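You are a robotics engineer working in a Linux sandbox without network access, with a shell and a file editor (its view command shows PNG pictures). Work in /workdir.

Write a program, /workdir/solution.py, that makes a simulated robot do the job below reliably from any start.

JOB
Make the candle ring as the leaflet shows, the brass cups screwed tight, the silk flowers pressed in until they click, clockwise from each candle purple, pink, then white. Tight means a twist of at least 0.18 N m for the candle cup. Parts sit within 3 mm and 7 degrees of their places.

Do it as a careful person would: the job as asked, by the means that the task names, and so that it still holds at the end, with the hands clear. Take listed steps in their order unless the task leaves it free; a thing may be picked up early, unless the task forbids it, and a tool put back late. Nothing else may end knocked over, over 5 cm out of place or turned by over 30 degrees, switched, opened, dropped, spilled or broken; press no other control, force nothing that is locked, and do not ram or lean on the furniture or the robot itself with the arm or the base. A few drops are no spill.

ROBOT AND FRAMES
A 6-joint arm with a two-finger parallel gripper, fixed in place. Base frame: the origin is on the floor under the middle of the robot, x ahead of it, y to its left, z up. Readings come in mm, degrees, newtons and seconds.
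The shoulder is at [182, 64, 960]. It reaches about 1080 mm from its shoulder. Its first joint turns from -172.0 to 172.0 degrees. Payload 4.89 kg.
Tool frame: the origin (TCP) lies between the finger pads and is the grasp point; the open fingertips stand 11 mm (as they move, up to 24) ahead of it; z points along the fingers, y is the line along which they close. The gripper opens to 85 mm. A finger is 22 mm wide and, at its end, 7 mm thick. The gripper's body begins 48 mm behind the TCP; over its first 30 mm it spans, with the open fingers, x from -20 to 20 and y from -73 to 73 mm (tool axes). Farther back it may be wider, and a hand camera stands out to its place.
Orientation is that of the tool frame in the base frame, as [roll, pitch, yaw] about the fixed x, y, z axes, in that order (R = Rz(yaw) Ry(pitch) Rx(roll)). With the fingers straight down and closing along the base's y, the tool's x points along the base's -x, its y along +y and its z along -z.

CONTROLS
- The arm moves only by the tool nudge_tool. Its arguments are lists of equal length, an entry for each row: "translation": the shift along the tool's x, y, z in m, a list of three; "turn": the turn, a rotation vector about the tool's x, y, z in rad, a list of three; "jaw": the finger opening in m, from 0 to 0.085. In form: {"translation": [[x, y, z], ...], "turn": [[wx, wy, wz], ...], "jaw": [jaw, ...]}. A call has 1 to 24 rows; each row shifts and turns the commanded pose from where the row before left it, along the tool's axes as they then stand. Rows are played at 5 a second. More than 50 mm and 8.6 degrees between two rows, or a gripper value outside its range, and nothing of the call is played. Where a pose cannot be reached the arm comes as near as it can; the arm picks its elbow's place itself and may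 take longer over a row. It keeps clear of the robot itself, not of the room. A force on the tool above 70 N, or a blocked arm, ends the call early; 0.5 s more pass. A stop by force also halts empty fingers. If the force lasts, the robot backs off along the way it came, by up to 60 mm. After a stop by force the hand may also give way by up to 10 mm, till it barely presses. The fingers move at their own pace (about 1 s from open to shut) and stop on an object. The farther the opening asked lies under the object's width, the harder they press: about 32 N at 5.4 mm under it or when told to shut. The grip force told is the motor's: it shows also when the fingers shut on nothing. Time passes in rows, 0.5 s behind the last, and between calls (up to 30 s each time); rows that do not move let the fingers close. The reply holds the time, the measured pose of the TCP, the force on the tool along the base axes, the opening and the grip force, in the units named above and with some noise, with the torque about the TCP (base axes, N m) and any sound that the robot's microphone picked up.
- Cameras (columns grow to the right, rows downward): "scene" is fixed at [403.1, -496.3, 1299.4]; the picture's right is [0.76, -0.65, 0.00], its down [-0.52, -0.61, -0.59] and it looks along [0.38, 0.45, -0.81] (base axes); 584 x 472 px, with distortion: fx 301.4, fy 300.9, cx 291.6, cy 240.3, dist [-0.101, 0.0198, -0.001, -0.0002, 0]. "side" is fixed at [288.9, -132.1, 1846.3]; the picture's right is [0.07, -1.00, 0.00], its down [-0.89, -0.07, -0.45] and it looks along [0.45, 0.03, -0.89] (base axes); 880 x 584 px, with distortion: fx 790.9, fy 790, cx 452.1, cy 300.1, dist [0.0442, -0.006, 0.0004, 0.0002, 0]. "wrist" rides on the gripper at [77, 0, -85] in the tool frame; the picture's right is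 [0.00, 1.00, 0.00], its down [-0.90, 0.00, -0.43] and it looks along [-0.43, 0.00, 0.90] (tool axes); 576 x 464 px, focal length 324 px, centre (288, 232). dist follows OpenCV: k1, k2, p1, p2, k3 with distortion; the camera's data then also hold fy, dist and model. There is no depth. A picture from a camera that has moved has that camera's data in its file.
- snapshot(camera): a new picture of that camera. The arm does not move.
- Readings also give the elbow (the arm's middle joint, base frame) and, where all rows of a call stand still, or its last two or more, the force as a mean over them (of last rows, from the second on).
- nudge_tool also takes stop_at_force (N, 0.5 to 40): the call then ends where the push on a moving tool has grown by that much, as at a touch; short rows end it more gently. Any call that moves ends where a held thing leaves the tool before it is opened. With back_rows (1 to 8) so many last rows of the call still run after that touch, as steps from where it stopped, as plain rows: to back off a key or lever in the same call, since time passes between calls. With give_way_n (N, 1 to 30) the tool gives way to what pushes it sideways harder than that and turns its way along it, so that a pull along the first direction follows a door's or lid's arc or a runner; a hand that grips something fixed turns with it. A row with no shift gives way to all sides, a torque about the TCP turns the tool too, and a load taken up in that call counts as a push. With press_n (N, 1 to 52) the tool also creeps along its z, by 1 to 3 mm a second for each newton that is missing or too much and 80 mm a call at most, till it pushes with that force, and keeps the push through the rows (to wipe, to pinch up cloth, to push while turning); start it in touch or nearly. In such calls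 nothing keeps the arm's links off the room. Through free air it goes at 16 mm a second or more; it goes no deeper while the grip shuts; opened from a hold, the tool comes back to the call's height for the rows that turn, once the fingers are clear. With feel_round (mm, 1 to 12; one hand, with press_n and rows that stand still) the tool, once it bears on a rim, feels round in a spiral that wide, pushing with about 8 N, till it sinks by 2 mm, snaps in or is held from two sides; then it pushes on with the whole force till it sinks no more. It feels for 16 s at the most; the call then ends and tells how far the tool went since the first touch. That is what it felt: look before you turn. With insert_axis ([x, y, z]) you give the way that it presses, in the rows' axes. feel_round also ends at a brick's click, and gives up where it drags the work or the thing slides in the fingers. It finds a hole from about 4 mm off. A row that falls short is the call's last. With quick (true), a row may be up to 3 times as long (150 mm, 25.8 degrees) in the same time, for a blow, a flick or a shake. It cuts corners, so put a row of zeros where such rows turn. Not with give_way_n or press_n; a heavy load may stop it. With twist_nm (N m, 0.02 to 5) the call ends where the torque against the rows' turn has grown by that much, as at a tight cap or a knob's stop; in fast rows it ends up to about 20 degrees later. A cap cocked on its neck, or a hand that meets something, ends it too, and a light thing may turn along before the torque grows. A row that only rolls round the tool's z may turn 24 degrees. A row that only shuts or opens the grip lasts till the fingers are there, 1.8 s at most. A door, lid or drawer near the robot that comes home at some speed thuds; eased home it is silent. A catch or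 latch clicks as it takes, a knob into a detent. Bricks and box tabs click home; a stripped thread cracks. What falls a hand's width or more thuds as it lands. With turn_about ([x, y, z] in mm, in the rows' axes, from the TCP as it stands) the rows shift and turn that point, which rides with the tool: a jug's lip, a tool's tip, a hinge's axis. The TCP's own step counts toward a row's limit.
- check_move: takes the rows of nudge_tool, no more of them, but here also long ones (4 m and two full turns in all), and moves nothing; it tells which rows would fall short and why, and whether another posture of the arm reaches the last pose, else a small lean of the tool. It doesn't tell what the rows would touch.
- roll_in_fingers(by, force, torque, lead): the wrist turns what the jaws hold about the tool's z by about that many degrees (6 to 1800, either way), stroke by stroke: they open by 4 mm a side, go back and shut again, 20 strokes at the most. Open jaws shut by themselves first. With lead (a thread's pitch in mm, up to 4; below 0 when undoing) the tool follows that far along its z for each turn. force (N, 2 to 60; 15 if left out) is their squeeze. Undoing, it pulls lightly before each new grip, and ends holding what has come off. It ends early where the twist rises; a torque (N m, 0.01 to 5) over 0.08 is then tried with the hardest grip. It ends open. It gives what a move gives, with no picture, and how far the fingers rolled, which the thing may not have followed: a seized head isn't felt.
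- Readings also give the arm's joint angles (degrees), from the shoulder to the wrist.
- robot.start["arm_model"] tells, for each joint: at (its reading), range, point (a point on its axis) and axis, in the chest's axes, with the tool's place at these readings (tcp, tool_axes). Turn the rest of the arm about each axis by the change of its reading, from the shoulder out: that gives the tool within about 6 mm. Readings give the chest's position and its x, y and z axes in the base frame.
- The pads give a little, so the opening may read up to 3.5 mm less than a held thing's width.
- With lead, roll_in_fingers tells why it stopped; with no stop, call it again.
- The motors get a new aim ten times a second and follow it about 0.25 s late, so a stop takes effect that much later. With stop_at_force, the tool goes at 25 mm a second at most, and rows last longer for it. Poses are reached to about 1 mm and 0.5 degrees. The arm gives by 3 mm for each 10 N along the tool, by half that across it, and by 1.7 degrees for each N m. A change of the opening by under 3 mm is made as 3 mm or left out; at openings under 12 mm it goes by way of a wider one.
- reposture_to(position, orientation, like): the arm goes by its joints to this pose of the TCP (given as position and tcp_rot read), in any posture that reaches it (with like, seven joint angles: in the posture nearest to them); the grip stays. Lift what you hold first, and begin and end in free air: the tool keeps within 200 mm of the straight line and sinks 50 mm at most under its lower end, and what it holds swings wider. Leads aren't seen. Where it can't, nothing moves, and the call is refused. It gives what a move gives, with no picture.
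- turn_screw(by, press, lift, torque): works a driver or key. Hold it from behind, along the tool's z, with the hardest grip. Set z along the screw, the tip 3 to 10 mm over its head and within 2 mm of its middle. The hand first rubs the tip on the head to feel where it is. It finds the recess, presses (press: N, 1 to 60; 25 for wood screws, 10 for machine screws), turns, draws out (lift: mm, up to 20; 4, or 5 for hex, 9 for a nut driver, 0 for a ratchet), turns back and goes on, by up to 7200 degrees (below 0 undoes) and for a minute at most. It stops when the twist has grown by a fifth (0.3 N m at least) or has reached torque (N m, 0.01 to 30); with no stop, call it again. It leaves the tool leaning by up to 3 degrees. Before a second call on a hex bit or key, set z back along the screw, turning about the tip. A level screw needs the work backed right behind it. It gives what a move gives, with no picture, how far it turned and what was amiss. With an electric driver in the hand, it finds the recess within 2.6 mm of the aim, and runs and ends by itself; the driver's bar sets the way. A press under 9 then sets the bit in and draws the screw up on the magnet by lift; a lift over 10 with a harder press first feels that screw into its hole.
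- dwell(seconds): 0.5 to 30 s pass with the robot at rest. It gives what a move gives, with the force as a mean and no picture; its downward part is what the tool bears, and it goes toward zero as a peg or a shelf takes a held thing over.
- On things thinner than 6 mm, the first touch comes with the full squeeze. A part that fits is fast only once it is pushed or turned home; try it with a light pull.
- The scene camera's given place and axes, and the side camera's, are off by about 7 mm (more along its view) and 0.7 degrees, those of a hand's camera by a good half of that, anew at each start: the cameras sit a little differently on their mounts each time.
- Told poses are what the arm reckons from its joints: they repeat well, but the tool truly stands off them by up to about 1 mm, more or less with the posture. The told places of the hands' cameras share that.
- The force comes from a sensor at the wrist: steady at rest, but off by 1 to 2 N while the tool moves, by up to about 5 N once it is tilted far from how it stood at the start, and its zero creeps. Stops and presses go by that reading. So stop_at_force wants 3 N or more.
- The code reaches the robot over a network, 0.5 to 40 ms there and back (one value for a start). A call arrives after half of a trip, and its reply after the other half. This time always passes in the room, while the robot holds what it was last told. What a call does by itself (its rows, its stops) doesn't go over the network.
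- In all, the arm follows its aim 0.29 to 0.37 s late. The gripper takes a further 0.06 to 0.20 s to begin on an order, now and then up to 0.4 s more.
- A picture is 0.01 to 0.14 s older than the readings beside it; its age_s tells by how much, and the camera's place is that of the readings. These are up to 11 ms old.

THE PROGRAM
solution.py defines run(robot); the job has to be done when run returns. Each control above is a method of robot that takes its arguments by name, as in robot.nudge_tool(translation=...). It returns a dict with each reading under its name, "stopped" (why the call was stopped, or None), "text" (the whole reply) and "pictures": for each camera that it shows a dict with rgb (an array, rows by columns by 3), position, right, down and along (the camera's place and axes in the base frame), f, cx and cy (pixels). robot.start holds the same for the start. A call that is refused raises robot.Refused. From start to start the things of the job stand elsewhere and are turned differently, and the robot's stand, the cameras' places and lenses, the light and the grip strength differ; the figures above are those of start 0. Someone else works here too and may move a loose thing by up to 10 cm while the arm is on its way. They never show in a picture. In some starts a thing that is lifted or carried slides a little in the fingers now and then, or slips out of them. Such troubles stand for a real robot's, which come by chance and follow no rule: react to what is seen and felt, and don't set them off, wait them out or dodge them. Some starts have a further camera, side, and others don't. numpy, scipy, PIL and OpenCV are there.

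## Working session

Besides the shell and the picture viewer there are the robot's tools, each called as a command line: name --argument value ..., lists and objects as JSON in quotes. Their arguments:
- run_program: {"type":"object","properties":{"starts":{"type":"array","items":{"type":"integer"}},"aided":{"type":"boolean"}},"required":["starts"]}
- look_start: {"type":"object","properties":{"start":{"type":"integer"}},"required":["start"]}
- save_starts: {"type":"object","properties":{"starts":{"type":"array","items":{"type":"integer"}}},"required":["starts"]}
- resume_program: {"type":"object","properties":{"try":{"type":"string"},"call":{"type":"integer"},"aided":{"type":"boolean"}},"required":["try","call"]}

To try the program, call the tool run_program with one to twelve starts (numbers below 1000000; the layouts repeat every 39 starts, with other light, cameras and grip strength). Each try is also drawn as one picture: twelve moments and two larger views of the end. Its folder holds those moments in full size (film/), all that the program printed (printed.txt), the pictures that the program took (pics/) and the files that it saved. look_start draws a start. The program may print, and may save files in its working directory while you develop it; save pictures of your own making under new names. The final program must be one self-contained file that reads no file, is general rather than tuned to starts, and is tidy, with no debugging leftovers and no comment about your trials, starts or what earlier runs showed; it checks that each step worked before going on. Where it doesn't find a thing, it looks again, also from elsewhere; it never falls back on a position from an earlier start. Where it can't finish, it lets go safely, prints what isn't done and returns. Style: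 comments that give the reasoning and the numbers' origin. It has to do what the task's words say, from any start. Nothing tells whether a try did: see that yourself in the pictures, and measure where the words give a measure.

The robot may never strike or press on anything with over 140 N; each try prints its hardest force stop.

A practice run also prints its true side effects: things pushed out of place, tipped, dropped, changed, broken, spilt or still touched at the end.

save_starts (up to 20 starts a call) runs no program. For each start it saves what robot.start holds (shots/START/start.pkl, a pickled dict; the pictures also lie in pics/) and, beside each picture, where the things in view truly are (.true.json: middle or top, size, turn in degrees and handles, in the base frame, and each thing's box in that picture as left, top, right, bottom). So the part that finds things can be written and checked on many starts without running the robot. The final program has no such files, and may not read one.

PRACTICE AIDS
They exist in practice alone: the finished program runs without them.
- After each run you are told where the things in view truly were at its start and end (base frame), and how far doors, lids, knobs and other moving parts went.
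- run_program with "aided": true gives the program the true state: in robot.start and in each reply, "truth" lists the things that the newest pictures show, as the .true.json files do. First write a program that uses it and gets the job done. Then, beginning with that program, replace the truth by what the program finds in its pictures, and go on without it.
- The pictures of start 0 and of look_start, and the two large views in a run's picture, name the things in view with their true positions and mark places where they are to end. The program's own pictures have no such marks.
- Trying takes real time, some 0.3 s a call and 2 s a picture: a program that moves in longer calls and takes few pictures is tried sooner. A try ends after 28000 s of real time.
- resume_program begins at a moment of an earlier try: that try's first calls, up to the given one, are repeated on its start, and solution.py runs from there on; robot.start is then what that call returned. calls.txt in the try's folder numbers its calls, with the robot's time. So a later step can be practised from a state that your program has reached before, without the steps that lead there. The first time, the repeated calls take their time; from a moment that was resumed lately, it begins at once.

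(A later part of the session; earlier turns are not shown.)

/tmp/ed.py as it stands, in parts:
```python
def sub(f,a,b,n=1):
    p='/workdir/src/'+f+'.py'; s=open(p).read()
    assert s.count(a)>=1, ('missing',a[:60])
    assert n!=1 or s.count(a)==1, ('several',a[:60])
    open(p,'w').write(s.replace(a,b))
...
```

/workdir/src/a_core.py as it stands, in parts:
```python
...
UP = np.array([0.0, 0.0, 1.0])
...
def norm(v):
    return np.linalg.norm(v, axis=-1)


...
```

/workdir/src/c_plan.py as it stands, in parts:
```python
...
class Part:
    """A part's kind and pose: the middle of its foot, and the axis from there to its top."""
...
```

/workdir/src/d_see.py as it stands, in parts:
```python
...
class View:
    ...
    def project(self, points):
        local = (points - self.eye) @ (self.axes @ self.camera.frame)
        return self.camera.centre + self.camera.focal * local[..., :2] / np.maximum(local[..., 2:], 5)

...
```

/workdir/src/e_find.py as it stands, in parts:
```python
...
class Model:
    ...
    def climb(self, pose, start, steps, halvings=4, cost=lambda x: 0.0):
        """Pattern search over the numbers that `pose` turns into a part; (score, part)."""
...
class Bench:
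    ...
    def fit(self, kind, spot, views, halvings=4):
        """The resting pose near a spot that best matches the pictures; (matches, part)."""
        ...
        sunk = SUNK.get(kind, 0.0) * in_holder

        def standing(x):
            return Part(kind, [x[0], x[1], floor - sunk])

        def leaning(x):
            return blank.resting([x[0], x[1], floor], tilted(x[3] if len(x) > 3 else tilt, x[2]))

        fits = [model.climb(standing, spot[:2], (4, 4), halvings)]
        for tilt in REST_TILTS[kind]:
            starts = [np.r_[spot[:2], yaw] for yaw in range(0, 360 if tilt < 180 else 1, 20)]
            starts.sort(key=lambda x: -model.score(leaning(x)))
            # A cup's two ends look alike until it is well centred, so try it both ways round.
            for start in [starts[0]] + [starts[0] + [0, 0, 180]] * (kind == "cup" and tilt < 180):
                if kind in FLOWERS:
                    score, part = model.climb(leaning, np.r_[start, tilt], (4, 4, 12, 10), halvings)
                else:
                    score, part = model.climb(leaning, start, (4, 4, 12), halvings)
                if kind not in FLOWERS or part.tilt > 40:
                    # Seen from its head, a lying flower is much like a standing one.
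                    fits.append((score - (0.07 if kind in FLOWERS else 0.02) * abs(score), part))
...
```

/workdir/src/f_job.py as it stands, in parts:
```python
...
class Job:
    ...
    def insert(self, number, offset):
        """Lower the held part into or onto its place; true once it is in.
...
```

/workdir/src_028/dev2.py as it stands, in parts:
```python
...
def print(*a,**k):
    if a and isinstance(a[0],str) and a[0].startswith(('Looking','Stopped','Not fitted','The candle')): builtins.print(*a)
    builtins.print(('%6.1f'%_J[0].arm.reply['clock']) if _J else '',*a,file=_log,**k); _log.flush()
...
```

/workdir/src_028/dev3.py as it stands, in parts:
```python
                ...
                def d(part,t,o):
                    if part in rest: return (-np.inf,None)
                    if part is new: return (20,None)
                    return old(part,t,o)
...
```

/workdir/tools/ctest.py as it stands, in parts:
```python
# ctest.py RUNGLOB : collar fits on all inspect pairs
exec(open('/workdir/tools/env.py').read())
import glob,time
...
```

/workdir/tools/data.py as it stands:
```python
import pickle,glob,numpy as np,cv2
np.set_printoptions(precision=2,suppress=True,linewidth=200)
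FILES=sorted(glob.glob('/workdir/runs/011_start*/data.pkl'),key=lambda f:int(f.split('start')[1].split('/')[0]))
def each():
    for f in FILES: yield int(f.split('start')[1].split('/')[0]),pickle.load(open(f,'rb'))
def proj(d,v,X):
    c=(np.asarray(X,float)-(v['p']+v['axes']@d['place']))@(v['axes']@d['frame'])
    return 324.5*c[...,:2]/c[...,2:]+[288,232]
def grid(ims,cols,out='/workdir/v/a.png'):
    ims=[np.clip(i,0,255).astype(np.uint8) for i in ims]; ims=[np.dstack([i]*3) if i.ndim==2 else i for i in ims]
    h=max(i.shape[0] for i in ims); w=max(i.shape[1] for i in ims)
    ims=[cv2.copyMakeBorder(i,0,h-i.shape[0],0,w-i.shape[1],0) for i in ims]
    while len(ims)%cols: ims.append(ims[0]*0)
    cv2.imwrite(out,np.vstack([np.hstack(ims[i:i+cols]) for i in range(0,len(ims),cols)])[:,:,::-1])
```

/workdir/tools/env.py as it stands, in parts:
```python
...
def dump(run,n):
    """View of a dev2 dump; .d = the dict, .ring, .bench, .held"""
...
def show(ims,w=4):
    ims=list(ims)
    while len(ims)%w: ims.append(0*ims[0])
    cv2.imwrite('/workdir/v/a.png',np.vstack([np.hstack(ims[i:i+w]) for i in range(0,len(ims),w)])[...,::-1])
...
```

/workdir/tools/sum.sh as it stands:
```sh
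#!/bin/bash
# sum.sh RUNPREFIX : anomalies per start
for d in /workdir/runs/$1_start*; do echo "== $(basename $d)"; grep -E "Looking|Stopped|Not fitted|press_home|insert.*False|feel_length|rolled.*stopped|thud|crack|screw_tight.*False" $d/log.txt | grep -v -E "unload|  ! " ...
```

```bash
cd /workdir && cat > /tmp/e.py <<'E'
import sys; sys.path.insert(0,'tools')
from ed import *
sub('e_find','''        fits = [model.climb(standing, spot[:2], (4, 4), halvings)]
''','''        fits = [model.climb(standing, spot[:2], (4, 4), halvings)]
        if kind == "candle" and in_holder:    # a dropped one may stand beside the holes
            score, part = model.climb(lambda x: Part(kind, [*x, floor]), spot[:2], (4, 4), halvings)
            fits.append((score - 0.1 * abs(score), part))
''')
E
python /tmp/e.py && cat > /tmp/a.py <<'E'
exec(open('tools/env.py').read())
for run,ns,spot in (('030_start1034',(169,170),[773,253,807]),('030_start1036',(173,174),[690,301,807]),('030_start1036',(163,164),[688,327,807])):
    vs=[dump(run,n) for n in ns]; m,p=vs[0].bench.fit('candle',np.array(spot,float),vs); print(m,p.foot,p.tilt)
for run in ('030_start1033','030_start1035','030_start1037','030_start1038'):
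    import glob
    for n in range(100,len(glob.glob(f'runs/{run}/v*.pkl'))):
        v=dump(run,n)
        if v.d['by'][-1]=='pick' and v.d['todo'][0][0]=='candle':
            p=min([p for p in v.bench.parts if p.kind=='candle'],key=lambda p:norm(p.middle-v.p))
            m,q=v.bench.fit('candle',p.middle,[dump(run,n-2),dump(run,n-1)]); print(run[-4:],n,p.foot.round(),q.foot.round(),round(q.tilt),m.round(2))
E
python /tmp/a.py && ./build.sh src/dev2.py
```

```text
[0.87 0.84] [774.  254.  771.5] 0.0
[0.8  0.74] [687.5 301.5 771.4] 0.0
[0.69 0.86] [689.  327.  747.4] 0.0
1033 114 [732. 247. 747.] [732. 247. 747.] 0 [0.65 0.89]
1033 124 [735. 328. 747.] [735. 328. 747.] 0 [0.81 0.66]
1033 130 [739. 408. 747.] [739. 408. 747.] 0 [0.67 0.85]
1033 142 [715. 155. 761.] [715. 153. 759.] 76 [0.31 0.93]
1033 158 [774. -55. 765.] [776. -54. 762.] 96 [0.56 0.88]
1033 161 [669. 343. 750.] [669. 343. 750.] 90 [0.86 0.88]
1033 164 [613. 237. 739.] [613. 237. 739.] 0 [0.83 0.82]
1033 174 [619. 216. 739.] [619. 216. 739.] 0 [0.86 0.82]
1035 115 [907. 220. 748.] [907. 220. 748.] 0 [0.7  0.89]
1035 125 [887. 298. 748.] [887. 298. 748.] 0 [0.83 0.65]
1035 131 [868. 375. 748.] [868. 375. 748.] 0 [0.69 0.87]
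1035 148 [835. 100. 772.] [838.  97. 766.] 95 [0.86 0.67]
1035 151 [677. 392. 750.] [677. 392. 750.] 90 [0.85 0.9 ]
1035 154 [791. 311. 750.] [791. 311. 750.] 90 [0.83 0.92]
1035 157 [708. 369. 740.] [708. 369. 740.] 0 [0.75 0.81]
1035 163 [684. 277. 750.] [684. 277. 750.] 90 [0.88 0.93]
1035 173 [673. 279. 750.] [673. 279. 750.] 90 [0.9  0.93]
1035 176 [675. 308. 750.] [675. 308. 750.] 90 [0.89 0.86]
1035 179 [736. 309. 740.] [736. 309. 740.] 0 [0.81 0.78]
1037 125 [846. 153. 747.] [846. 153. 747.] 0 [0.73 0.87]
1037 131 [846. 233. 747.] [846. 233. 747.] 0 [0.69 0.87]
1037 141 [845. 313. 747.] [845. 313. 747.] 0 [0.79 0.66]
1037 158 [818.  49. 750.] [803.  56. 789.] 117 [-0.34  0.68]
1037 168 [891. 117. 750.] [892. 118. 750.] 90 [0.85 0.82]
1037 171 [660. 128. 750.] [660. 128. 750.] 90 [0.84 0.84]
1037 181 [817. 177. 750.] [817. 176. 750.] 90 [0.88 0.93]
1037 184 [712. 172. 739.] [712. 172. 739.] 0 [0.84 0.79]
1038 110 [749. 214. 748.] [749. 214. 748.] 0 [0.71 0.89]
1038 120 [698.  13. 740.] [698.  13. 740.] 0 [0.9  0.91]
1038 126 [746. 296. 748.] [746. 296. 748.] 0 [0.84 0.74]
1038 132 [745. 375. 748.] [745. 375. 748.] 0 [0.66 0.83]
1038 142 [722.  -1. 740.] [722.  -1. 740.] 0 [0.89 0.9 ]
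```

run_program --starts '[81,82,83,84,85,86,87,88,89,90,91,92]' --aided false

```text
start 81: the program ran to its end; ended at 1593 s after 708 calls; force stops 0; side effects: none; picture: runs/031_start81/film.png
truly, at the start (base frame, mm): moss ring middle [768.0, -6.0, 761.0], turned -88.0 degrees; leaf collar middle [611.0, 208.0, 746.0], turned -93.0 degrees; dinner candle middle [792.0, 371.0, 811.0], turned -92.0 degrees; leaf collar middle [898.0, 286.0, 746.0], turned 56.0 degrees; dinner candle middle [789.0, 291.0, 811.0], turned -92.0 degrees; leaf collar middle [618.0, 384.0, 746.0], turned 1.0 degrees; dinner candle middle [787.0, 211.0, 811.0], turned -92.0 degrees; candle cup middle [702.0, 196.0, 754.0], turned -156.0 degrees; candle cup middle [599.0, 516.0, 754.0], turned 179.0 degrees; candle cup middle [680.0, 309.0, 754.0], turned -151.0 degrees; silk chrysanthemum middle [622.0, -222.0, 767.0], turned -90.0 degrees; silk chrysanthemum middle [692.0, -519.0, 761.0], turned 116.0 degrees; silk chrysanthemum middle [907.0, -379.0, 761.0], turned -172.0 degrees; silk rose middle [622.0, -306.0, 777.0], turned -90.0 degrees; silk rose middle [594.0, -469.0, 771.0], turned -64.0 degrees; silk rose middle [865.0, -265.0, 771.0], turned 106.0 degrees
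truly, at the end (base frame, mm): moss ring middle [766.0, -5.0, 761.0], turned -88.0 degrees; leaf collar middle [879.0, 0.0, 768.0], turned -107.0 degrees; dinner candle middle [703.0, 91.0, 851.0], turned -129.0 degrees; leaf collar middle [703.0, 91.0, 768.0], turned 41.0 degrees; dinner candle middle [711.0, -108.0, 851.0], turned -96.0 degrees; leaf collar middle [711.0, -107.0, 768.0], turned -43.0 degrees; dinner candle middle [880.0, -1.0, 851.0], turned -92.0 degrees; candle cup middle [880.0, -1.0, 792.0], turned 96.0 degrees; candle cup middle [703.0, 91.0, 792.0], turned 137.0 degrees; candle cup middle [711.0, -108.0, 792.0], turned -147.0 degrees; silk chrysanthemum middle [760.0, 110.0, 785.0], turned -28.0 degrees; silk chrysanthemum middle [866.0, -58.0, 785.0], turned 6.0 degrees; silk chrysanthemum middle [667.0, -68.0, 785.0], turned 67.0 degrees; silk rose middle [827.0, -104.0, 795.0], turned -132.0 degrees; silk rose middle [651.0, -10.0, 795.0], turned -35.0 degrees; silk rose middle [819.0, 95.0, 795.0], turned -106.0 degrees
The candle ring is complete.

start 82: the program ran to its end; ended at 1658 s after 741 calls; force stops 0; side effects: none; picture: runs/031_start82/film.png
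truly, at the start (base frame, mm): moss ring middle [722.0, -57.0, 761.0], turned -90.0 degrees; leaf collar middle [573.0, 166.0, 746.0], turned -93.0 degrees; dinner candle middle [738.0, 331.0, 811.0], turned -92.0 degrees; leaf collar middle [610.0, 269.0, 746.0], turned -86.0 degrees; dinner candle middle [735.0, 251.0, 811.0], turned -92.0 degrees; leaf collar middle [613.0, 451.0, 746.0], turned 152.0 degrees; dinner candle middle [732.0, 171.0, 811.0], turned -92.0 degrees; candle cup middle [860.0, 142.0, 754.0], turned 79.0 degrees; candle cup middle [568.0, 353.0, 754.0], turned -177.0 degrees; candle cup middle [943.0, 185.0, 754.0], turned -60.0 degrees; silk chrysanthemum middle [550.0, -265.0, 767.0], turned -92.0 degrees; silk chrysanthemum middle [629.0, -350.0, 767.0], turned -92.0 degrees; silk chrysanthemum middle [640.0, -508.0, 761.0], turned -94.0 degrees; silk rose middle [547.0, -348.0, 777.0], turned -92.0 degrees; silk rose middle [551.0, -561.0, 771.0], turned -91.0 degrees; silk rose middle [714.0, -272.0, 777.0], turned -92.0 degrees
truly, at the end (base frame, mm): moss ring middle [718.0, -56.0, 761.0], turned -90.0 degrees; leaf collar middle [832.0, -56.0, 768.0], turned -109.0 degrees; dinner candle middle [660.0, 43.0, 851.0], turned -130.0 degrees; leaf collar middle [661.0, -156.0, 768.0], turned -123.0 degrees; dinner candle middle [659.0, -156.0, 851.0], turned -97.0 degrees; leaf collar middle [659.0, 43.0, 768.0], turned 116.0 degrees; dinner candle middle [833.0, -57.0, 851.0], turned -92.0 degrees; candle cup middle [660.0, -156.0, 792.0], turned -90.0 degrees; candle cup middle [832.0, -57.0, 792.0], turned 97.0 degrees; candle cup middle [660.0, 43.0, 792.0], turned 125.0 degrees; silk chrysanthemum middle [617.0, -115.0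, 785.0], turned 95.0 degrees; silk chrysanthemum middle [718.0, 59.0, 785.0], turned -87.0 degrees; silk chrysanthemum middle [818.0, -115.0, 785.0], turned -153.0 degrees; silk rose middle [775.0, -157.0, 795.0], turned -102.0 degrees; silk rose middle [776.0, 43.0, 795.0], turned -45.0 degrees; silk rose middle [602.0, -58.0, 795.0], turned -137.0 degrees
Looking again: the purple is not where it was.
The candle ring is complete.

start 83: the program ran to its end; ended at 1836 s after 840 calls; force stops 0; side effects: none; picture: runs/031_start83/film.png
truly, at the start (base frame, mm): moss ring middle [657.0, -110.0, 761.0], turned -91.0 degrees; leaf collar middle [598.0, 117.0, 746.0], turned -84.0 degrees; dinner candle middle [684.0, 298.0, 811.0], turned -90.0 degrees; leaf collar middle [505.0, 286.0, 746.0], turned -23.0 degrees; dinner candle middle [684.0, 218.0, 811.0], turned -90.0 degrees; leaf collar middle [561.0, 420.0, 746.0], turned -50.0 degrees; dinner candle middle [684.0, 138.0, 811.0], turned -90.0 degrees; candle cup middle [881.0, 229.0, 754.0], turned 134.0 degrees; candle cup middle [597.0, 207.0, 754.0], turned -154.0 degrees; candle cup middle [684.0, 405.0, 754.0], turned 94.0 degrees; silk chrysanthemum middle [522.0, -322.0, 767.0], turned -90.0 degrees; silk chrysanthemum middle [530.0, -600.0, 761.0], turned 179.0 degrees; silk chrysanthemum middle [686.0, -486.0, 767.0], turned -90.0 degrees; silk rose middle [522.0, -406.0, 777.0], turned -90.0 degrees; silk rose middle [604.0, -488.0, 777.0], turned -90.0 degrees; silk rose middle [686.0, -324.0, 777.0], turned -90.0 degrees
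truly, at the end (base frame, mm): moss ring middle [656.0, -110.0, 761.0], turned -90.0 degrees; leaf collar middle [596.0, -208.0, 768.0], turned -112.0 degrees; dinner candle middle [598.0, -10.0, 851.0], turned -134.0 degrees; leaf collar middle [769.0, -111.0, 768.0], turned -63.0 degrees; dinner candle middle [596.0, -209.0, 851.0], turned -150.0 degrees; leaf collar middle [598.0, -10.0, 768.0], turned -95.0 degrees; dinner candle middle [769.0, -111.0, 851.0], turned -97.0 degrees; candle cup middle [598.0, -10.0, 792.0], turned 131.0 degrees; candle cup middle [769.0, -111.0, 792.0], turned 109.0 degrees; candle cup middle [596.0, -209.0, 792.0], turned 133.0 degrees; silk chrysanthemum middle [554.0, -167.0, 785.0], turned 82.0 degrees; silk chrysanthemum middle [753.0, -168.0, 785.0], turned 65.0 degrees; silk chrysanthemum middle [656.0, 5.0, 785.0], turned -132.0 degrees; silk rose middle [712.0, -211.0, 795.0], turned -105.0 degrees; silk rose middle [714.0, -11.0, 795.0], turned -49.0 degrees; silk rose middle [541.0, -109.0, 795.0], turned -39.0 degrees
The candle ring is complete.

start 84: the program ran to its end; ended at 1743 s after 796 calls; force stops 0; side effects: none; picture: runs/031_start84/film.png
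truly, at the start (base frame, mm): moss ring middle [659.0, -102.0, 761.0], turned -91.0 degrees; leaf collar middle [544.0, 103.0, 746.0], turned -94.0 degrees; dinner candle middle [692.0, 292.0, 811.0], turned -89.0 degrees; leaf collar middle [521.0, 240.0, 746.0], turned -91.0 degrees; dinner candle middle [692.0, 212.0, 811.0], turned -89.0 degrees; leaf collar middle [610.0, 391.0, 746.0], turned 145.0 degrees; dinner candle middle [693.0, 132.0, 811.0], turned -89.0 degrees; candle cup middle [813.0, 245.0, 754.0], turned 79.0 degrees; candle cup middle [620.0, 106.0, 754.0], turned -118.0 degrees; candle cup middle [622.0, 212.0, 754.0], turned -114.0 degrees; silk chrysanthemum middle [521.0, -323.0, 767.0], turned -90.0 degrees; silk chrysanthemum middle [782.0, -351.0, 761.0], turned 97.0 degrees; silk chrysanthemum middle [685.0, -487.0, 767.0], turned -90.0 degrees; silk rose middle [522.0, -406.0, 777.0], turned -90.0 degrees; silk rose middle [789.0, -527.0, 771.0], turned 84.0 degrees; silk rose middle [840.0, -433.0, 771.0], turned 94.0 degrees
truly, at the end (base frame, mm): moss ring middle [655.0, -103.0, 761.0], turned -91.0 degrees; leaf collar middle [768.0, -104.0, 768.0], turned -110.0 degrees; dinner candle middle [598.0, -2.0, 851.0], turned -137.0 degrees; leaf collar middle [595.0, -201.0, 768.0], turned -135.0 degrees; dinner candle middle [595.0, -201.0, 851.0], turned -134.0 degrees; leaf collar middle [597.0, -3.0, 768.0], turned 107.0 degrees; dinner candle middle [769.0, -104.0, 851.0], turned -97.0 degrees; candle cup middle [598.0, -2.0, 792.0], turned 120.0 degrees; candle cup middle [769.0, -105.0, 792.0], turned -149.0 degrees; candle cup middle [595.0, -202.0, 792.0], turned -106.0 degrees; silk chrysanthemum middle [552.0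, -159.0, 785.0], turned 73.0 degrees; silk chrysanthemum middle [752.0, -162.0, 785.0], turned 85.0 degrees; silk chrysanthemum middle [656.0, 13.0, 785.0], turned -73.0 degrees; silk rose middle [710.0, -205.0, 795.0], turned -122.0 degrees; silk rose middle [711.0, -5.0, 795.0], turned 157.0 degrees; silk rose middle [538.0, -100.0, 795.0], turned 80.0 degrees
Looking again: the cup is not where it was.
The candle ring is complete.

start 85: the program ran to its end; ended at 1742 s after 772 calls; force stops 0; side effects: none; picture: runs/031_start85/film.png
truly, at the start (base frame, mm): moss ring middle [798.0, 40.0, 761.0], turned -88.0 degrees; leaf collar middle [678.0, 250.0, 746.0], turned -90.0 degrees; dinner candle middle [843.0, 440.0, 811.0], turned -90.0 degrees; leaf collar middle [682.0, 355.0, 746.0], turned 64.0 degrees; dinner candle middle [843.0, 360.0, 811.0], turned -90.0 degrees; leaf collar middle [946.0, 411.0, 746.0], turned -177.0 degrees; dinner candle middle [843.0, 280.0, 811.0], turned -90.0 degrees; candle cup middle [653.0, 498.0, 754.0], turned -139.0 degrees; candle cup middle [777.0, 350.0, 754.0], turned 152.0 degrees; candle cup middle [1034.0, 273.0, 754.0], turned -65.0 degrees; silk chrysanthemum middle [653.0, -177.0, 767.0], turned -92.0 degrees; silk chrysanthemum middle [733.0, -261.0, 767.0], turned -92.0 degrees; silk chrysanthemum middle [895.0, -344.0, 761.0], turned 120.0 degrees; silk rose middle [651.0, -260.0, 777.0], turned -92.0 degrees; silk rose middle [841.0, -459.0, 771.0], turned 39.0 degrees; silk rose middle [941.0, -256.0, 771.0], turned -71.0 degrees
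truly, at the end (base frame, mm): moss ring middle [796.0, 41.0, 761.0], turned -87.0 degrees; leaf collar middle [909.0, 46.0, 768.0], turned -105.0 degrees; dinner candle middle [733.0, 137.0, 851.0], turned -75.0 degrees; leaf collar middle [742.0, -61.0, 768.0], turned 27.0 degrees; dinner candle middle [743.0, -62.0, 851.0], turned -105.0 degrees; leaf collar middle [733.0, 137.0, 768.0], turned 167.0 degrees; dinner candle middle [910.0, 45.0, 851.0], turned -127.0 degrees; candle cup middle [910.0, 45.0, 792.0], turned -141.0 degrees; candle cup middle [742.0, -62.0, 792.0], turned -151.0 degrees; candle cup middle [733.0, 137.0, 792.0], turned 145.0 degrees; silk chrysanthemum middle [698.0, -22.0, 785.0], turned 93.0 degrees; silk chrysanthemum middle [791.0, 155.0, 785.0], turned -159.0 degrees; silk chrysanthemum middle [897.0, -12.0, 785.0], turned -21.0 degrees; silk rose middle [858.0, -58.0, 795.0], turned -98.0 degrees; silk rose middle [681.0, 36.0, 795.0], turned 17.0 degrees; silk rose middle [849.0, 142.0, 795.0], turned -76.0 degrees
The candle ring is complete.

start 86: the program ran to its end; ended at 1633 s after 729 calls; force stops 0; side effects: none; picture: runs/031_start86/film.png
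truly, at the start (base frame, mm): moss ring middle [738.0, -16.0, 761.0], turned -89.0 degrees; leaf collar middle [647.0, 203.0, 746.0], turned -88.0 degrees; dinner candle middle [770.0, 369.0, 811.0], turned -84.0 degrees; leaf collar middle [673.0, 306.0, 746.0], turned -107.0 degrees; dinner candle middle [779.0, 290.0, 811.0], turned -84.0 degrees; leaf collar middle [876.0, 402.0, 746.0], turned 179.0 degrees; dinner candle middle [788.0, 210.0, 811.0], turned -84.0 degrees; candle cup middle [582.0, 413.0, 754.0], turned -34.0 degrees; candle cup middle [676.0, 415.0, 754.0], turned 179.0 degrees; candle cup middle [687.0, 489.0, 754.0], turned 89.0 degrees; silk chrysanthemum middle [622.0, -223.0, 767.0], turned -90.0 degrees; silk chrysanthemum middle [703.0, -305.0, 767.0], turned -90.0 degrees; silk chrysanthemum middle [984.0, -233.0, 761.0], turned -77.0 degrees; silk rose middle [622.0, -306.0, 777.0], turned -90.0 degrees; silk rose middle [993.0, -347.0, 771.0], turned 53.0 degrees; silk rose middle [800.0, -510.0, 771.0], turned -104.0 degrees
truly, at the end (base frame, mm): moss ring middle [737.0, -15.0, 761.0], turned -89.0 degrees; leaf collar middle [850.0, -14.0, 768.0], turned -105.0 degrees; dinner candle middle [676.0, 82.0, 851.0], turned -76.0 degrees; leaf collar middle [679.0, -117.0, 768.0], turned -137.0 degrees; dinner candle middle [679.0, -117.0, 851.0], turned -107.0 degrees; leaf collar middle [676.0, 83.0, 768.0], turned 156.0 degrees; dinner candle middle [850.0, -14.0, 851.0], turned -106.0 degrees; candle cup middle [850.0, -14.0, 792.0], turned 123.0 degrees; candle cup middle [680.0, -117.0, 792.0], turned -131.0 degrees; candle cup middle [676.0, 83.0, 792.0], turned 121.0 degrees; silk chrysanthemum middle [636.0, -76.0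, 785.0], turned 95.0 degrees; silk chrysanthemum middle [733.0, 100.0, 785.0], turned -75.0 degrees; silk chrysanthemum middle [836.0, -72.0, 785.0], turned 161.0 degrees; silk rose middle [795.0, -115.0, 795.0], turned -111.0 degrees; silk rose middle [789.0, 85.0, 795.0], turned 138.0 degrees; silk rose middle [621.0, -19.0, 795.0], turned -108.0 degrees
Looking again: the fingers did not close on the collar.
The candle ring is complete.

start 87: the program ran to its end; ended at 1455 s after 646 calls; force stops 0; side effects: none; picture: runs/031_start87/film.png
truly, at the start (base frame, mm): moss ring middle [656.0, 63.0, 761.0], turned -89.0 degrees; leaf collar middle [881.0, 248.0, 746.0], turned 171.0 degrees; dinner candle middle [671.0, 459.0, 811.0], turned -90.0 degrees; leaf collar middle [553.0, 356.0, 746.0], turned -88.0 degrees; dinner candle middle [671.0, 379.0, 811.0], turned -90.0 degrees; leaf collar middle [519.0, 483.0, 746.0], turned -120.0 degrees; dinner candle middle [671.0, 299.0, 811.0], turned -90.0 degrees; candle cup middle [623.0, 580.0, 754.0], turned 179.0 degrees; candle cup middle [549.0, 263.0, 754.0], turned 166.0 degrees; candle cup middle [756.0, 403.0, 754.0], turned -87.0 degrees; silk chrysanthemum middle [522.0, -172.0, 767.0], turned -90.0 degrees; silk chrysanthemum middle [800.0, -425.0, 761.0], turned -128.0 degrees; silk chrysanthemum middle [726.0, -163.0, 761.0], turned -44.0 degrees; silk rose middle [522.0, -256.0, 777.0], turned -90.0 degrees; silk rose middle [583.0, -472.0, 771.0], turned 173.0 degrees; silk rose middle [803.0, -253.0, 771.0], turned -18.0 degrees
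truly, at the end (base frame, mm): moss ring middle [654.0, 64.0, 761.0], turned -89.0 degrees; leaf collar middle [592.0, 162.0, 768.0], turned 160.0 degrees; dinner candle middle [592.0, 162.0, 851.0], turned -142.0 degrees; leaf collar middle [767.0, 67.0, 768.0], turned -119.0 degrees; dinner candle middle [597.0, -37.0, 851.0], turned -150.0 degrees; leaf collar middle [597.0, -37.0, 768.0], turned -173.0 degrees; dinner candle middle [768.0, 66.0, 851.0], turned -90.0 degrees; candle cup middle [597.0, -37.0, 792.0], turned 140.0 degrees; candle cup middle [767.0, 66.0, 792.0], turned 145.0 degrees; candle cup middle [592.0, 162.0, 792.0], turned -53.0 degrees; silk chrysanthemum middle [649.0, 179.0, 785.0], turned -31.0 degrees; silk chrysanthemum middle [554.0, 3.0, 785.0], turned 114.0 degrees; silk chrysanthemum middle [752.0, 9.0, 785.0], turned 16.0 degrees; silk rose middle [713.0, -36.0, 795.0], turned -120.0 degrees; silk rose middle [536.0, 60.0, 795.0], turned 174.0 degrees; silk rose middle [707.0, 166.0, 795.0], turned 41.0 degrees
The candle ring is complete.

start 88: the program ran to its end; ended at 1618 s after 726 calls; force stops 0; side effects: none; picture: runs/031_start88/film.png
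truly, at the start (base frame, mm): moss ring middle [704.0, -100.0, 761.0], turned -90.0 degrees; leaf collar middle [602.0, 134.0, 746.0], turned -86.0 degrees; dinner candle middle [724.0, 316.0, 811.0], turned -82.0 degrees; leaf collar middle [625.0, 241.0, 746.0], turned -41.0 degrees; dinner candle middle [736.0, 236.0, 811.0], turned -82.0 degrees; leaf collar middle [631.0, 394.0, 746.0], turned -72.0 degrees; dinner candle middle [747.0, 157.0, 811.0], turned -82.0 degrees; candle cup middle [804.0, 387.0, 754.0], turned -40.0 degrees; candle cup middle [859.0, 237.0, 754.0], turned 129.0 degrees; candle cup middle [523.0, 347.0, 754.0], turned 162.0 degrees; silk chrysanthemum middle [533.0, -315.0, 761.0], turned -44.0 degrees; silk chrysanthemum middle [654.0, -396.0, 767.0], turned -90.0 degrees; silk chrysanthemum middle [870.0, -309.0, 761.0], turned 96.0 degrees; silk rose middle [782.0, -563.0, 771.0], turned 81.0 degrees; silk rose middle [665.0, -578.0, 771.0], turned -101.0 degrees; silk rose middle [834.0, -435.0, 771.0], turned -25.0 degrees
truly, at the end (base frame, mm): moss ring middle [702.0, -99.0, 761.0], turned -90.0 degrees; leaf collar middle [815.0, -99.0, 768.0], turned -102.0 degrees; dinner candle middle [644.0, 0.0, 851.0], turned -112.0 degrees; leaf collar middle [644.0, -198.0, 768.0], turned -84.0 degrees; dinner candle middle [643.0, -199.0, 851.0], turned -120.0 degrees; leaf collar middle [644.0, 0.0, 768.0], turned -108.0 degrees; dinner candle middle [816.0, -99.0, 851.0], turned -105.0 degrees; candle cup middle [644.0, 0.0, 792.0], turned -155.0 degrees; candle cup middle [643.0, -199.0, 792.0], turned 116.0 degrees; candle cup middle [816.0, -99.0, 792.0], turned 86.0 degrees; silk chrysanthemum middle [801.0, -157.0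, 785.0], turned -138.0 degrees; silk chrysanthemum middle [701.0, 16.0, 785.0], turned -76.0 degrees; silk chrysanthemum middle [602.0, -157.0, 785.0], turned -129.0 degrees; silk rose middle [757.0, 0.0, 795.0], turned 144.0 degrees; silk rose middle [760.0, -199.0, 795.0], turned -34.0 degrees; silk rose middle [586.0, -98.0, 795.0], turned 34.0 degrees
Looking again: the cup is not in the fingers as meant.
Looking again: the cup is not in the fingers as meant.
The candle ring is complete.

start 89: the program ran to its end; ended at 1636 s after 718 calls; force stops 0; side effects: none; picture: runs/031_start89/film.png
truly, at the start (base frame, mm): moss ring middle [739.0, -161.0, 761.0], turned -94.0 degrees; leaf collar middle [613.0, 59.0, 746.0], turned -82.0 degrees; dinner candle middle [782.0, 246.0, 811.0], turned -85.0 degrees; leaf collar middle [751.0, 380.0, 746.0], turned 159.0 degrees; dinner candle middle [789.0, 166.0, 811.0], turned -85.0 degrees; leaf collar middle [680.0, 270.0, 746.0], turned -76.0 degrees; dinner candle middle [796.0, 87.0, 811.0], turned -85.0 degrees; candle cup middle [705.0, 79.0, 758.0], turned -93.0 degrees; candle cup middle [939.0, 150.0, 754.0], turned 2.0 degrees; candle cup middle [647.0, 370.0, 754.0], turned -17.0 degrees; silk chrysanthemum middle [865.0, -392.0, 761.0], turned 155.0 degrees; silk chrysanthemum middle [704.0, -454.0, 767.0], turned -90.0 degrees; silk chrysanthemum middle [786.0, -536.0, 767.0], turned -90.0 degrees; silk rose middle [622.0, -456.0, 777.0], turned -90.0 degrees; silk rose middle [704.0, -538.0, 777.0], turned -90.0 degrees; silk rose middle [979.0, -524.0, 771.0], turned 24.0 degrees
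truly, at the end (base frame, mm): moss ring middle [736.0, -158.0, 761.0], turned -93.0 degrees; leaf collar middle [849.0, -164.0, 768.0], turned -97.0 degrees; dinner candle middle [683.0, -55.0, 851.0], turned -108.0 degrees; leaf collar middle [682.0, -56.0, 768.0], turned 122.0 degrees; dinner candle middle [672.0, -254.0, 851.0], turned -138.0 degrees; leaf collar middle [672.0, -255.0, 768.0], turned -120.0 degrees; dinner candle middle [850.0, -165.0, 851.0], turned -93.0 degrees; candle cup middle [850.0, -164.0, 792.0], turned 42.0 degrees; candle cup middle [683.0, -56.0, 792.0], turned 114.0 degrees; candle cup middle [672.0, -255.0, 792.0], turned 167.0 degrees; silk chrysanthemum middle [831.0, -222.0, 785.0], turned 154.0 degrees; silk chrysanthemum middle [632.0, -211.0, 785.0], turned 146.0 degrees; silk chrysanthemum middle [741.0, -43.0, 785.0], turned -76.0 degrees; silk rose middle [787.0, -262.0, 795.0], turned -132.0 degrees; silk rose middle [621.0, -151.0, 795.0], turned -33.0 degrees; silk rose middle [796.0, -61.0, 795.0], turned 100.0 degrees
The candle ring is complete.

start 90: the program ran to its end; ended at 1942 s after 849 calls; force stops 0; side effects: none; picture: runs/031_start90/film.png
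truly, at the start (base frame, mm): moss ring middle [704.0, 50.0, 761.0], turned -90.0 degrees; leaf collar middle [602.0, 265.0, 746.0], turned -77.0 degrees; dinner candle middle [755.0, 439.0, 811.0], turned -93.0 degrees; leaf collar middle [603.0, 367.0, 746.0], turned 12.0 degrees; dinner candle middle [751.0, 359.0, 811.0], turned -93.0 degrees; leaf collar middle [634.0, 487.0, 746.0], turned -115.0 degrees; dinner candle middle [747.0, 279.0, 811.0], turned -93.0 degrees; candle cup middle [681.0, 256.0, 754.0], turned -128.0 degrees; candle cup middle [837.0, 282.0, 754.0], turned 129.0 degrees; candle cup middle [685.0, 388.0, 754.0], turned -103.0 degrees; silk chrysanthemum middle [817.0, -315.0, 761.0], turned -25.0 degrees; silk chrysanthemum middle [654.0, -255.0, 767.0], turned -90.0 degrees; silk chrysanthemum middle [735.0, -337.0, 767.0], turned -90.0 degrees; silk rose middle [553.0, -457.0, 771.0], turned -105.0 degrees; silk rose middle [654.0, -338.0, 777.0], turned -90.0 degrees; silk rose middle [841.0, -192.0, 771.0], turned 141.0 degrees
truly, at the end (base frame, mm): moss ring middle [698.0, 50.0, 761.0], turned -92.0 degrees; leaf collar middle [811.0, 45.0, 768.0], turned -101.0 degrees; dinner candle middle [643.0, 152.0, 851.0], turned -153.0 degrees; leaf collar middle [637.0, -48.0, 768.0], turned -27.0 degrees; dinner candle middle [637.0, -48.0, 851.0], turned -153.0 degrees; leaf collar middle [643.0, 151.0, 768.0], turned -146.0 degrees; dinner candle middle [812.0, 46.0, 851.0], turned -115.0 degrees; candle cup middle [812.0, 46.0, 792.0], turned 156.0 degrees; candle cup middle [643.0, 151.0, 792.0], turned 104.0 degrees; candle cup middle [636.0, -48.0, 792.0], turned 88.0 degrees; silk chrysanthemum middle [795.0, -10.0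, 785.0], turned -42.0 degrees; silk chrysanthemum middle [595.0, -5.0, 785.0], turned 119.0 degrees; silk chrysanthemum middle [702.0, 165.0, 785.0], turned -138.0 degrees; silk rose middle [752.0, -53.0, 795.0], turned -101.0 degrees; silk rose middle [583.0, 54.0, 795.0], turned -18.0 degrees; silk rose middle [759.0, 146.0, 795.0], turned -97.0 degrees
Looking again: no room to take the cup.
The candle ring is complete.

start 91: the program ran to its end; ended at 1551 s after 687 calls; force stops 0; side effects: none; picture: runs/031_start91/film.png
truly, at the start (base frame, mm): moss ring middle [641.0, -54.0, 761.0], turned -89.0 degrees; leaf collar middle [532.0, 158.0, 746.0], turned -92.0 degrees; dinner candle middle [700.0, 358.0, 811.0], turned -89.0 degrees; leaf collar middle [519.0, 301.0, 746.0], turned -87.0 degrees; dinner candle middle [701.0, 278.0, 811.0], turned -89.0 degrees; leaf collar middle [541.0, 429.0, 746.0], turned 108.0 degrees; dinner candle middle [701.0, 198.0, 811.0], turned -89.0 degrees; candle cup middle [624.0, 291.0, 754.0], turned -151.0 degrees; candle cup middle [849.0, 190.0, 754.0], turned -97.0 degrees; candle cup middle [606.0, 195.0, 754.0], turned 34.0 degrees; silk chrysanthemum middle [574.0, -575.0, 761.0], turned -150.0 degrees; silk chrysanthemum middle [470.0, -518.0, 761.0], turned -164.0 degrees; silk chrysanthemum middle [686.0, -436.0, 767.0], turned -90.0 degrees; silk rose middle [522.0, -356.0, 777.0], turned -90.0 degrees; silk rose middle [691.0, -567.0, 771.0], turned 99.0 degrees; silk rose middle [686.0, -274.0, 777.0], turned -90.0 degrees
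truly, at the end (base frame, mm): moss ring middle [639.0, -52.0, 761.0], turned -89.0 degrees; leaf collar middle [753.0, -51.0, 768.0], turned -107.0 degrees; dinner candle middle [579.0, 46.0, 851.0], turned -142.0 degrees; leaf collar middle [582.0, -152.0, 768.0], turned -140.0 degrees; dinner candle middle [582.0, -153.0, 851.0], turned -149.0 degrees; leaf collar middle [578.0, 46.0, 768.0], turned 70.0 degrees; dinner candle middle [753.0, -51.0, 851.0], turned -112.0 degrees; candle cup middle [582.0, -153.0, 792.0], turned -145.0 degrees; candle cup middle [579.0, 46.0, 792.0], turned -135.0 degrees; candle cup middle [753.0, -51.0, 792.0], turned 93.0 degrees; silk chrysanthemum middle [539.0, -113.0, 785.0], turned 141.0 degrees; silk chrysanthemum middle [738.0, -109.0, 785.0], turned 100.0 degrees; silk chrysanthemum middle [637.0, 63.0, 785.0], turned -84.0 degrees; silk rose middle [698.0, -152.0, 795.0], turned -86.0 degrees; silk rose middle [693.0, 47.0, 795.0], turned -174.0 degrees; silk rose middle [524.0, -56.0, 795.0], turned -108.0 degrees
The candle ring is complete.

start 92: the program ran to its end; ended at 1619 s after 692 calls; force stops 0; side effects: none; picture: runs/031_start92/film.png
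truly, at the start (base frame, mm): moss ring middle [665.0, -62.0, 761.0], turned -90.0 degrees; leaf collar middle [543.0, 164.0, 746.0], turned -91.0 degrees; dinner candle middle [713.0, 359.0, 811.0], turned -100.0 degrees; leaf collar middle [666.0, 479.0, 746.0], turned 85.0 degrees; dinner candle middle [700.0, 280.0, 811.0], turned -100.0 degrees; leaf collar middle [505.0, 313.0, 746.0], turned -1.0 degrees; dinner candle middle [686.0, 202.0, 811.0], turned -100.0 degrees; candle cup middle [834.0, 241.0, 754.0], turned 146.0 degrees; candle cup middle [602.0, 340.0, 754.0], turned 113.0 degrees; candle cup middle [508.0, 396.0, 754.0], turned 6.0 degrees; silk chrysanthemum middle [505.0, -271.0, 767.0], turned -88.0 degrees; silk chrysanthemum middle [786.0, -373.0, 761.0], turned 156.0 degrees; silk chrysanthemum middle [699.0, -475.0, 761.0], turned -68.0 degrees; silk rose middle [508.0, -354.0, 777.0], turned -88.0 degrees; silk rose middle [548.0, -569.0, 771.0], turned -29.0 degrees; silk rose middle [669.0, -267.0, 777.0], turned -88.0 degrees
truly, at the end (base frame, mm): moss ring middle [664.0, -60.0, 761.0], turned -90.0 degrees; leaf collar middle [777.0, -60.0, 768.0], turned -114.0 degrees; dinner candle middle [605.0, 39.0, 851.0], turned -152.0 degrees; leaf collar middle [604.0, 39.0, 768.0], turned 48.0 degrees; dinner candle middle [606.0, -160.0, 851.0], turned -144.0 degrees; leaf collar middle [607.0, -160.0, 768.0], turned -47.0 degrees; dinner candle middle [777.0, -59.0, 851.0], turned -122.0 degrees; candle cup middle [604.0, 39.0, 792.0], turned 5.0 degrees; candle cup middle [606.0, -160.0, 792.0], turned 22.0 degrees; candle cup middle [778.0, -60.0, 792.0], turned -122.0 degrees; silk chrysanthemum middle [662.0, 56.0, 785.0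], turned -32.0 degrees; silk chrysanthemum middle [563.0, -118.0, 785.0], turned 18.0 degrees; silk chrysanthemum middle [763.0, -117.0, 785.0], turned -135.0 degrees; silk rose middle [720.0, -158.0, 795.0], turned 48.0 degrees; silk rose middle [720.0, 41.0, 795.0], turned 16.0 degrees; silk rose middle [548.0, -62.0, 795.0], turned -125.0 degrees
Looking again: the fingers did not close on the collar.
The candle ring is complete.
```

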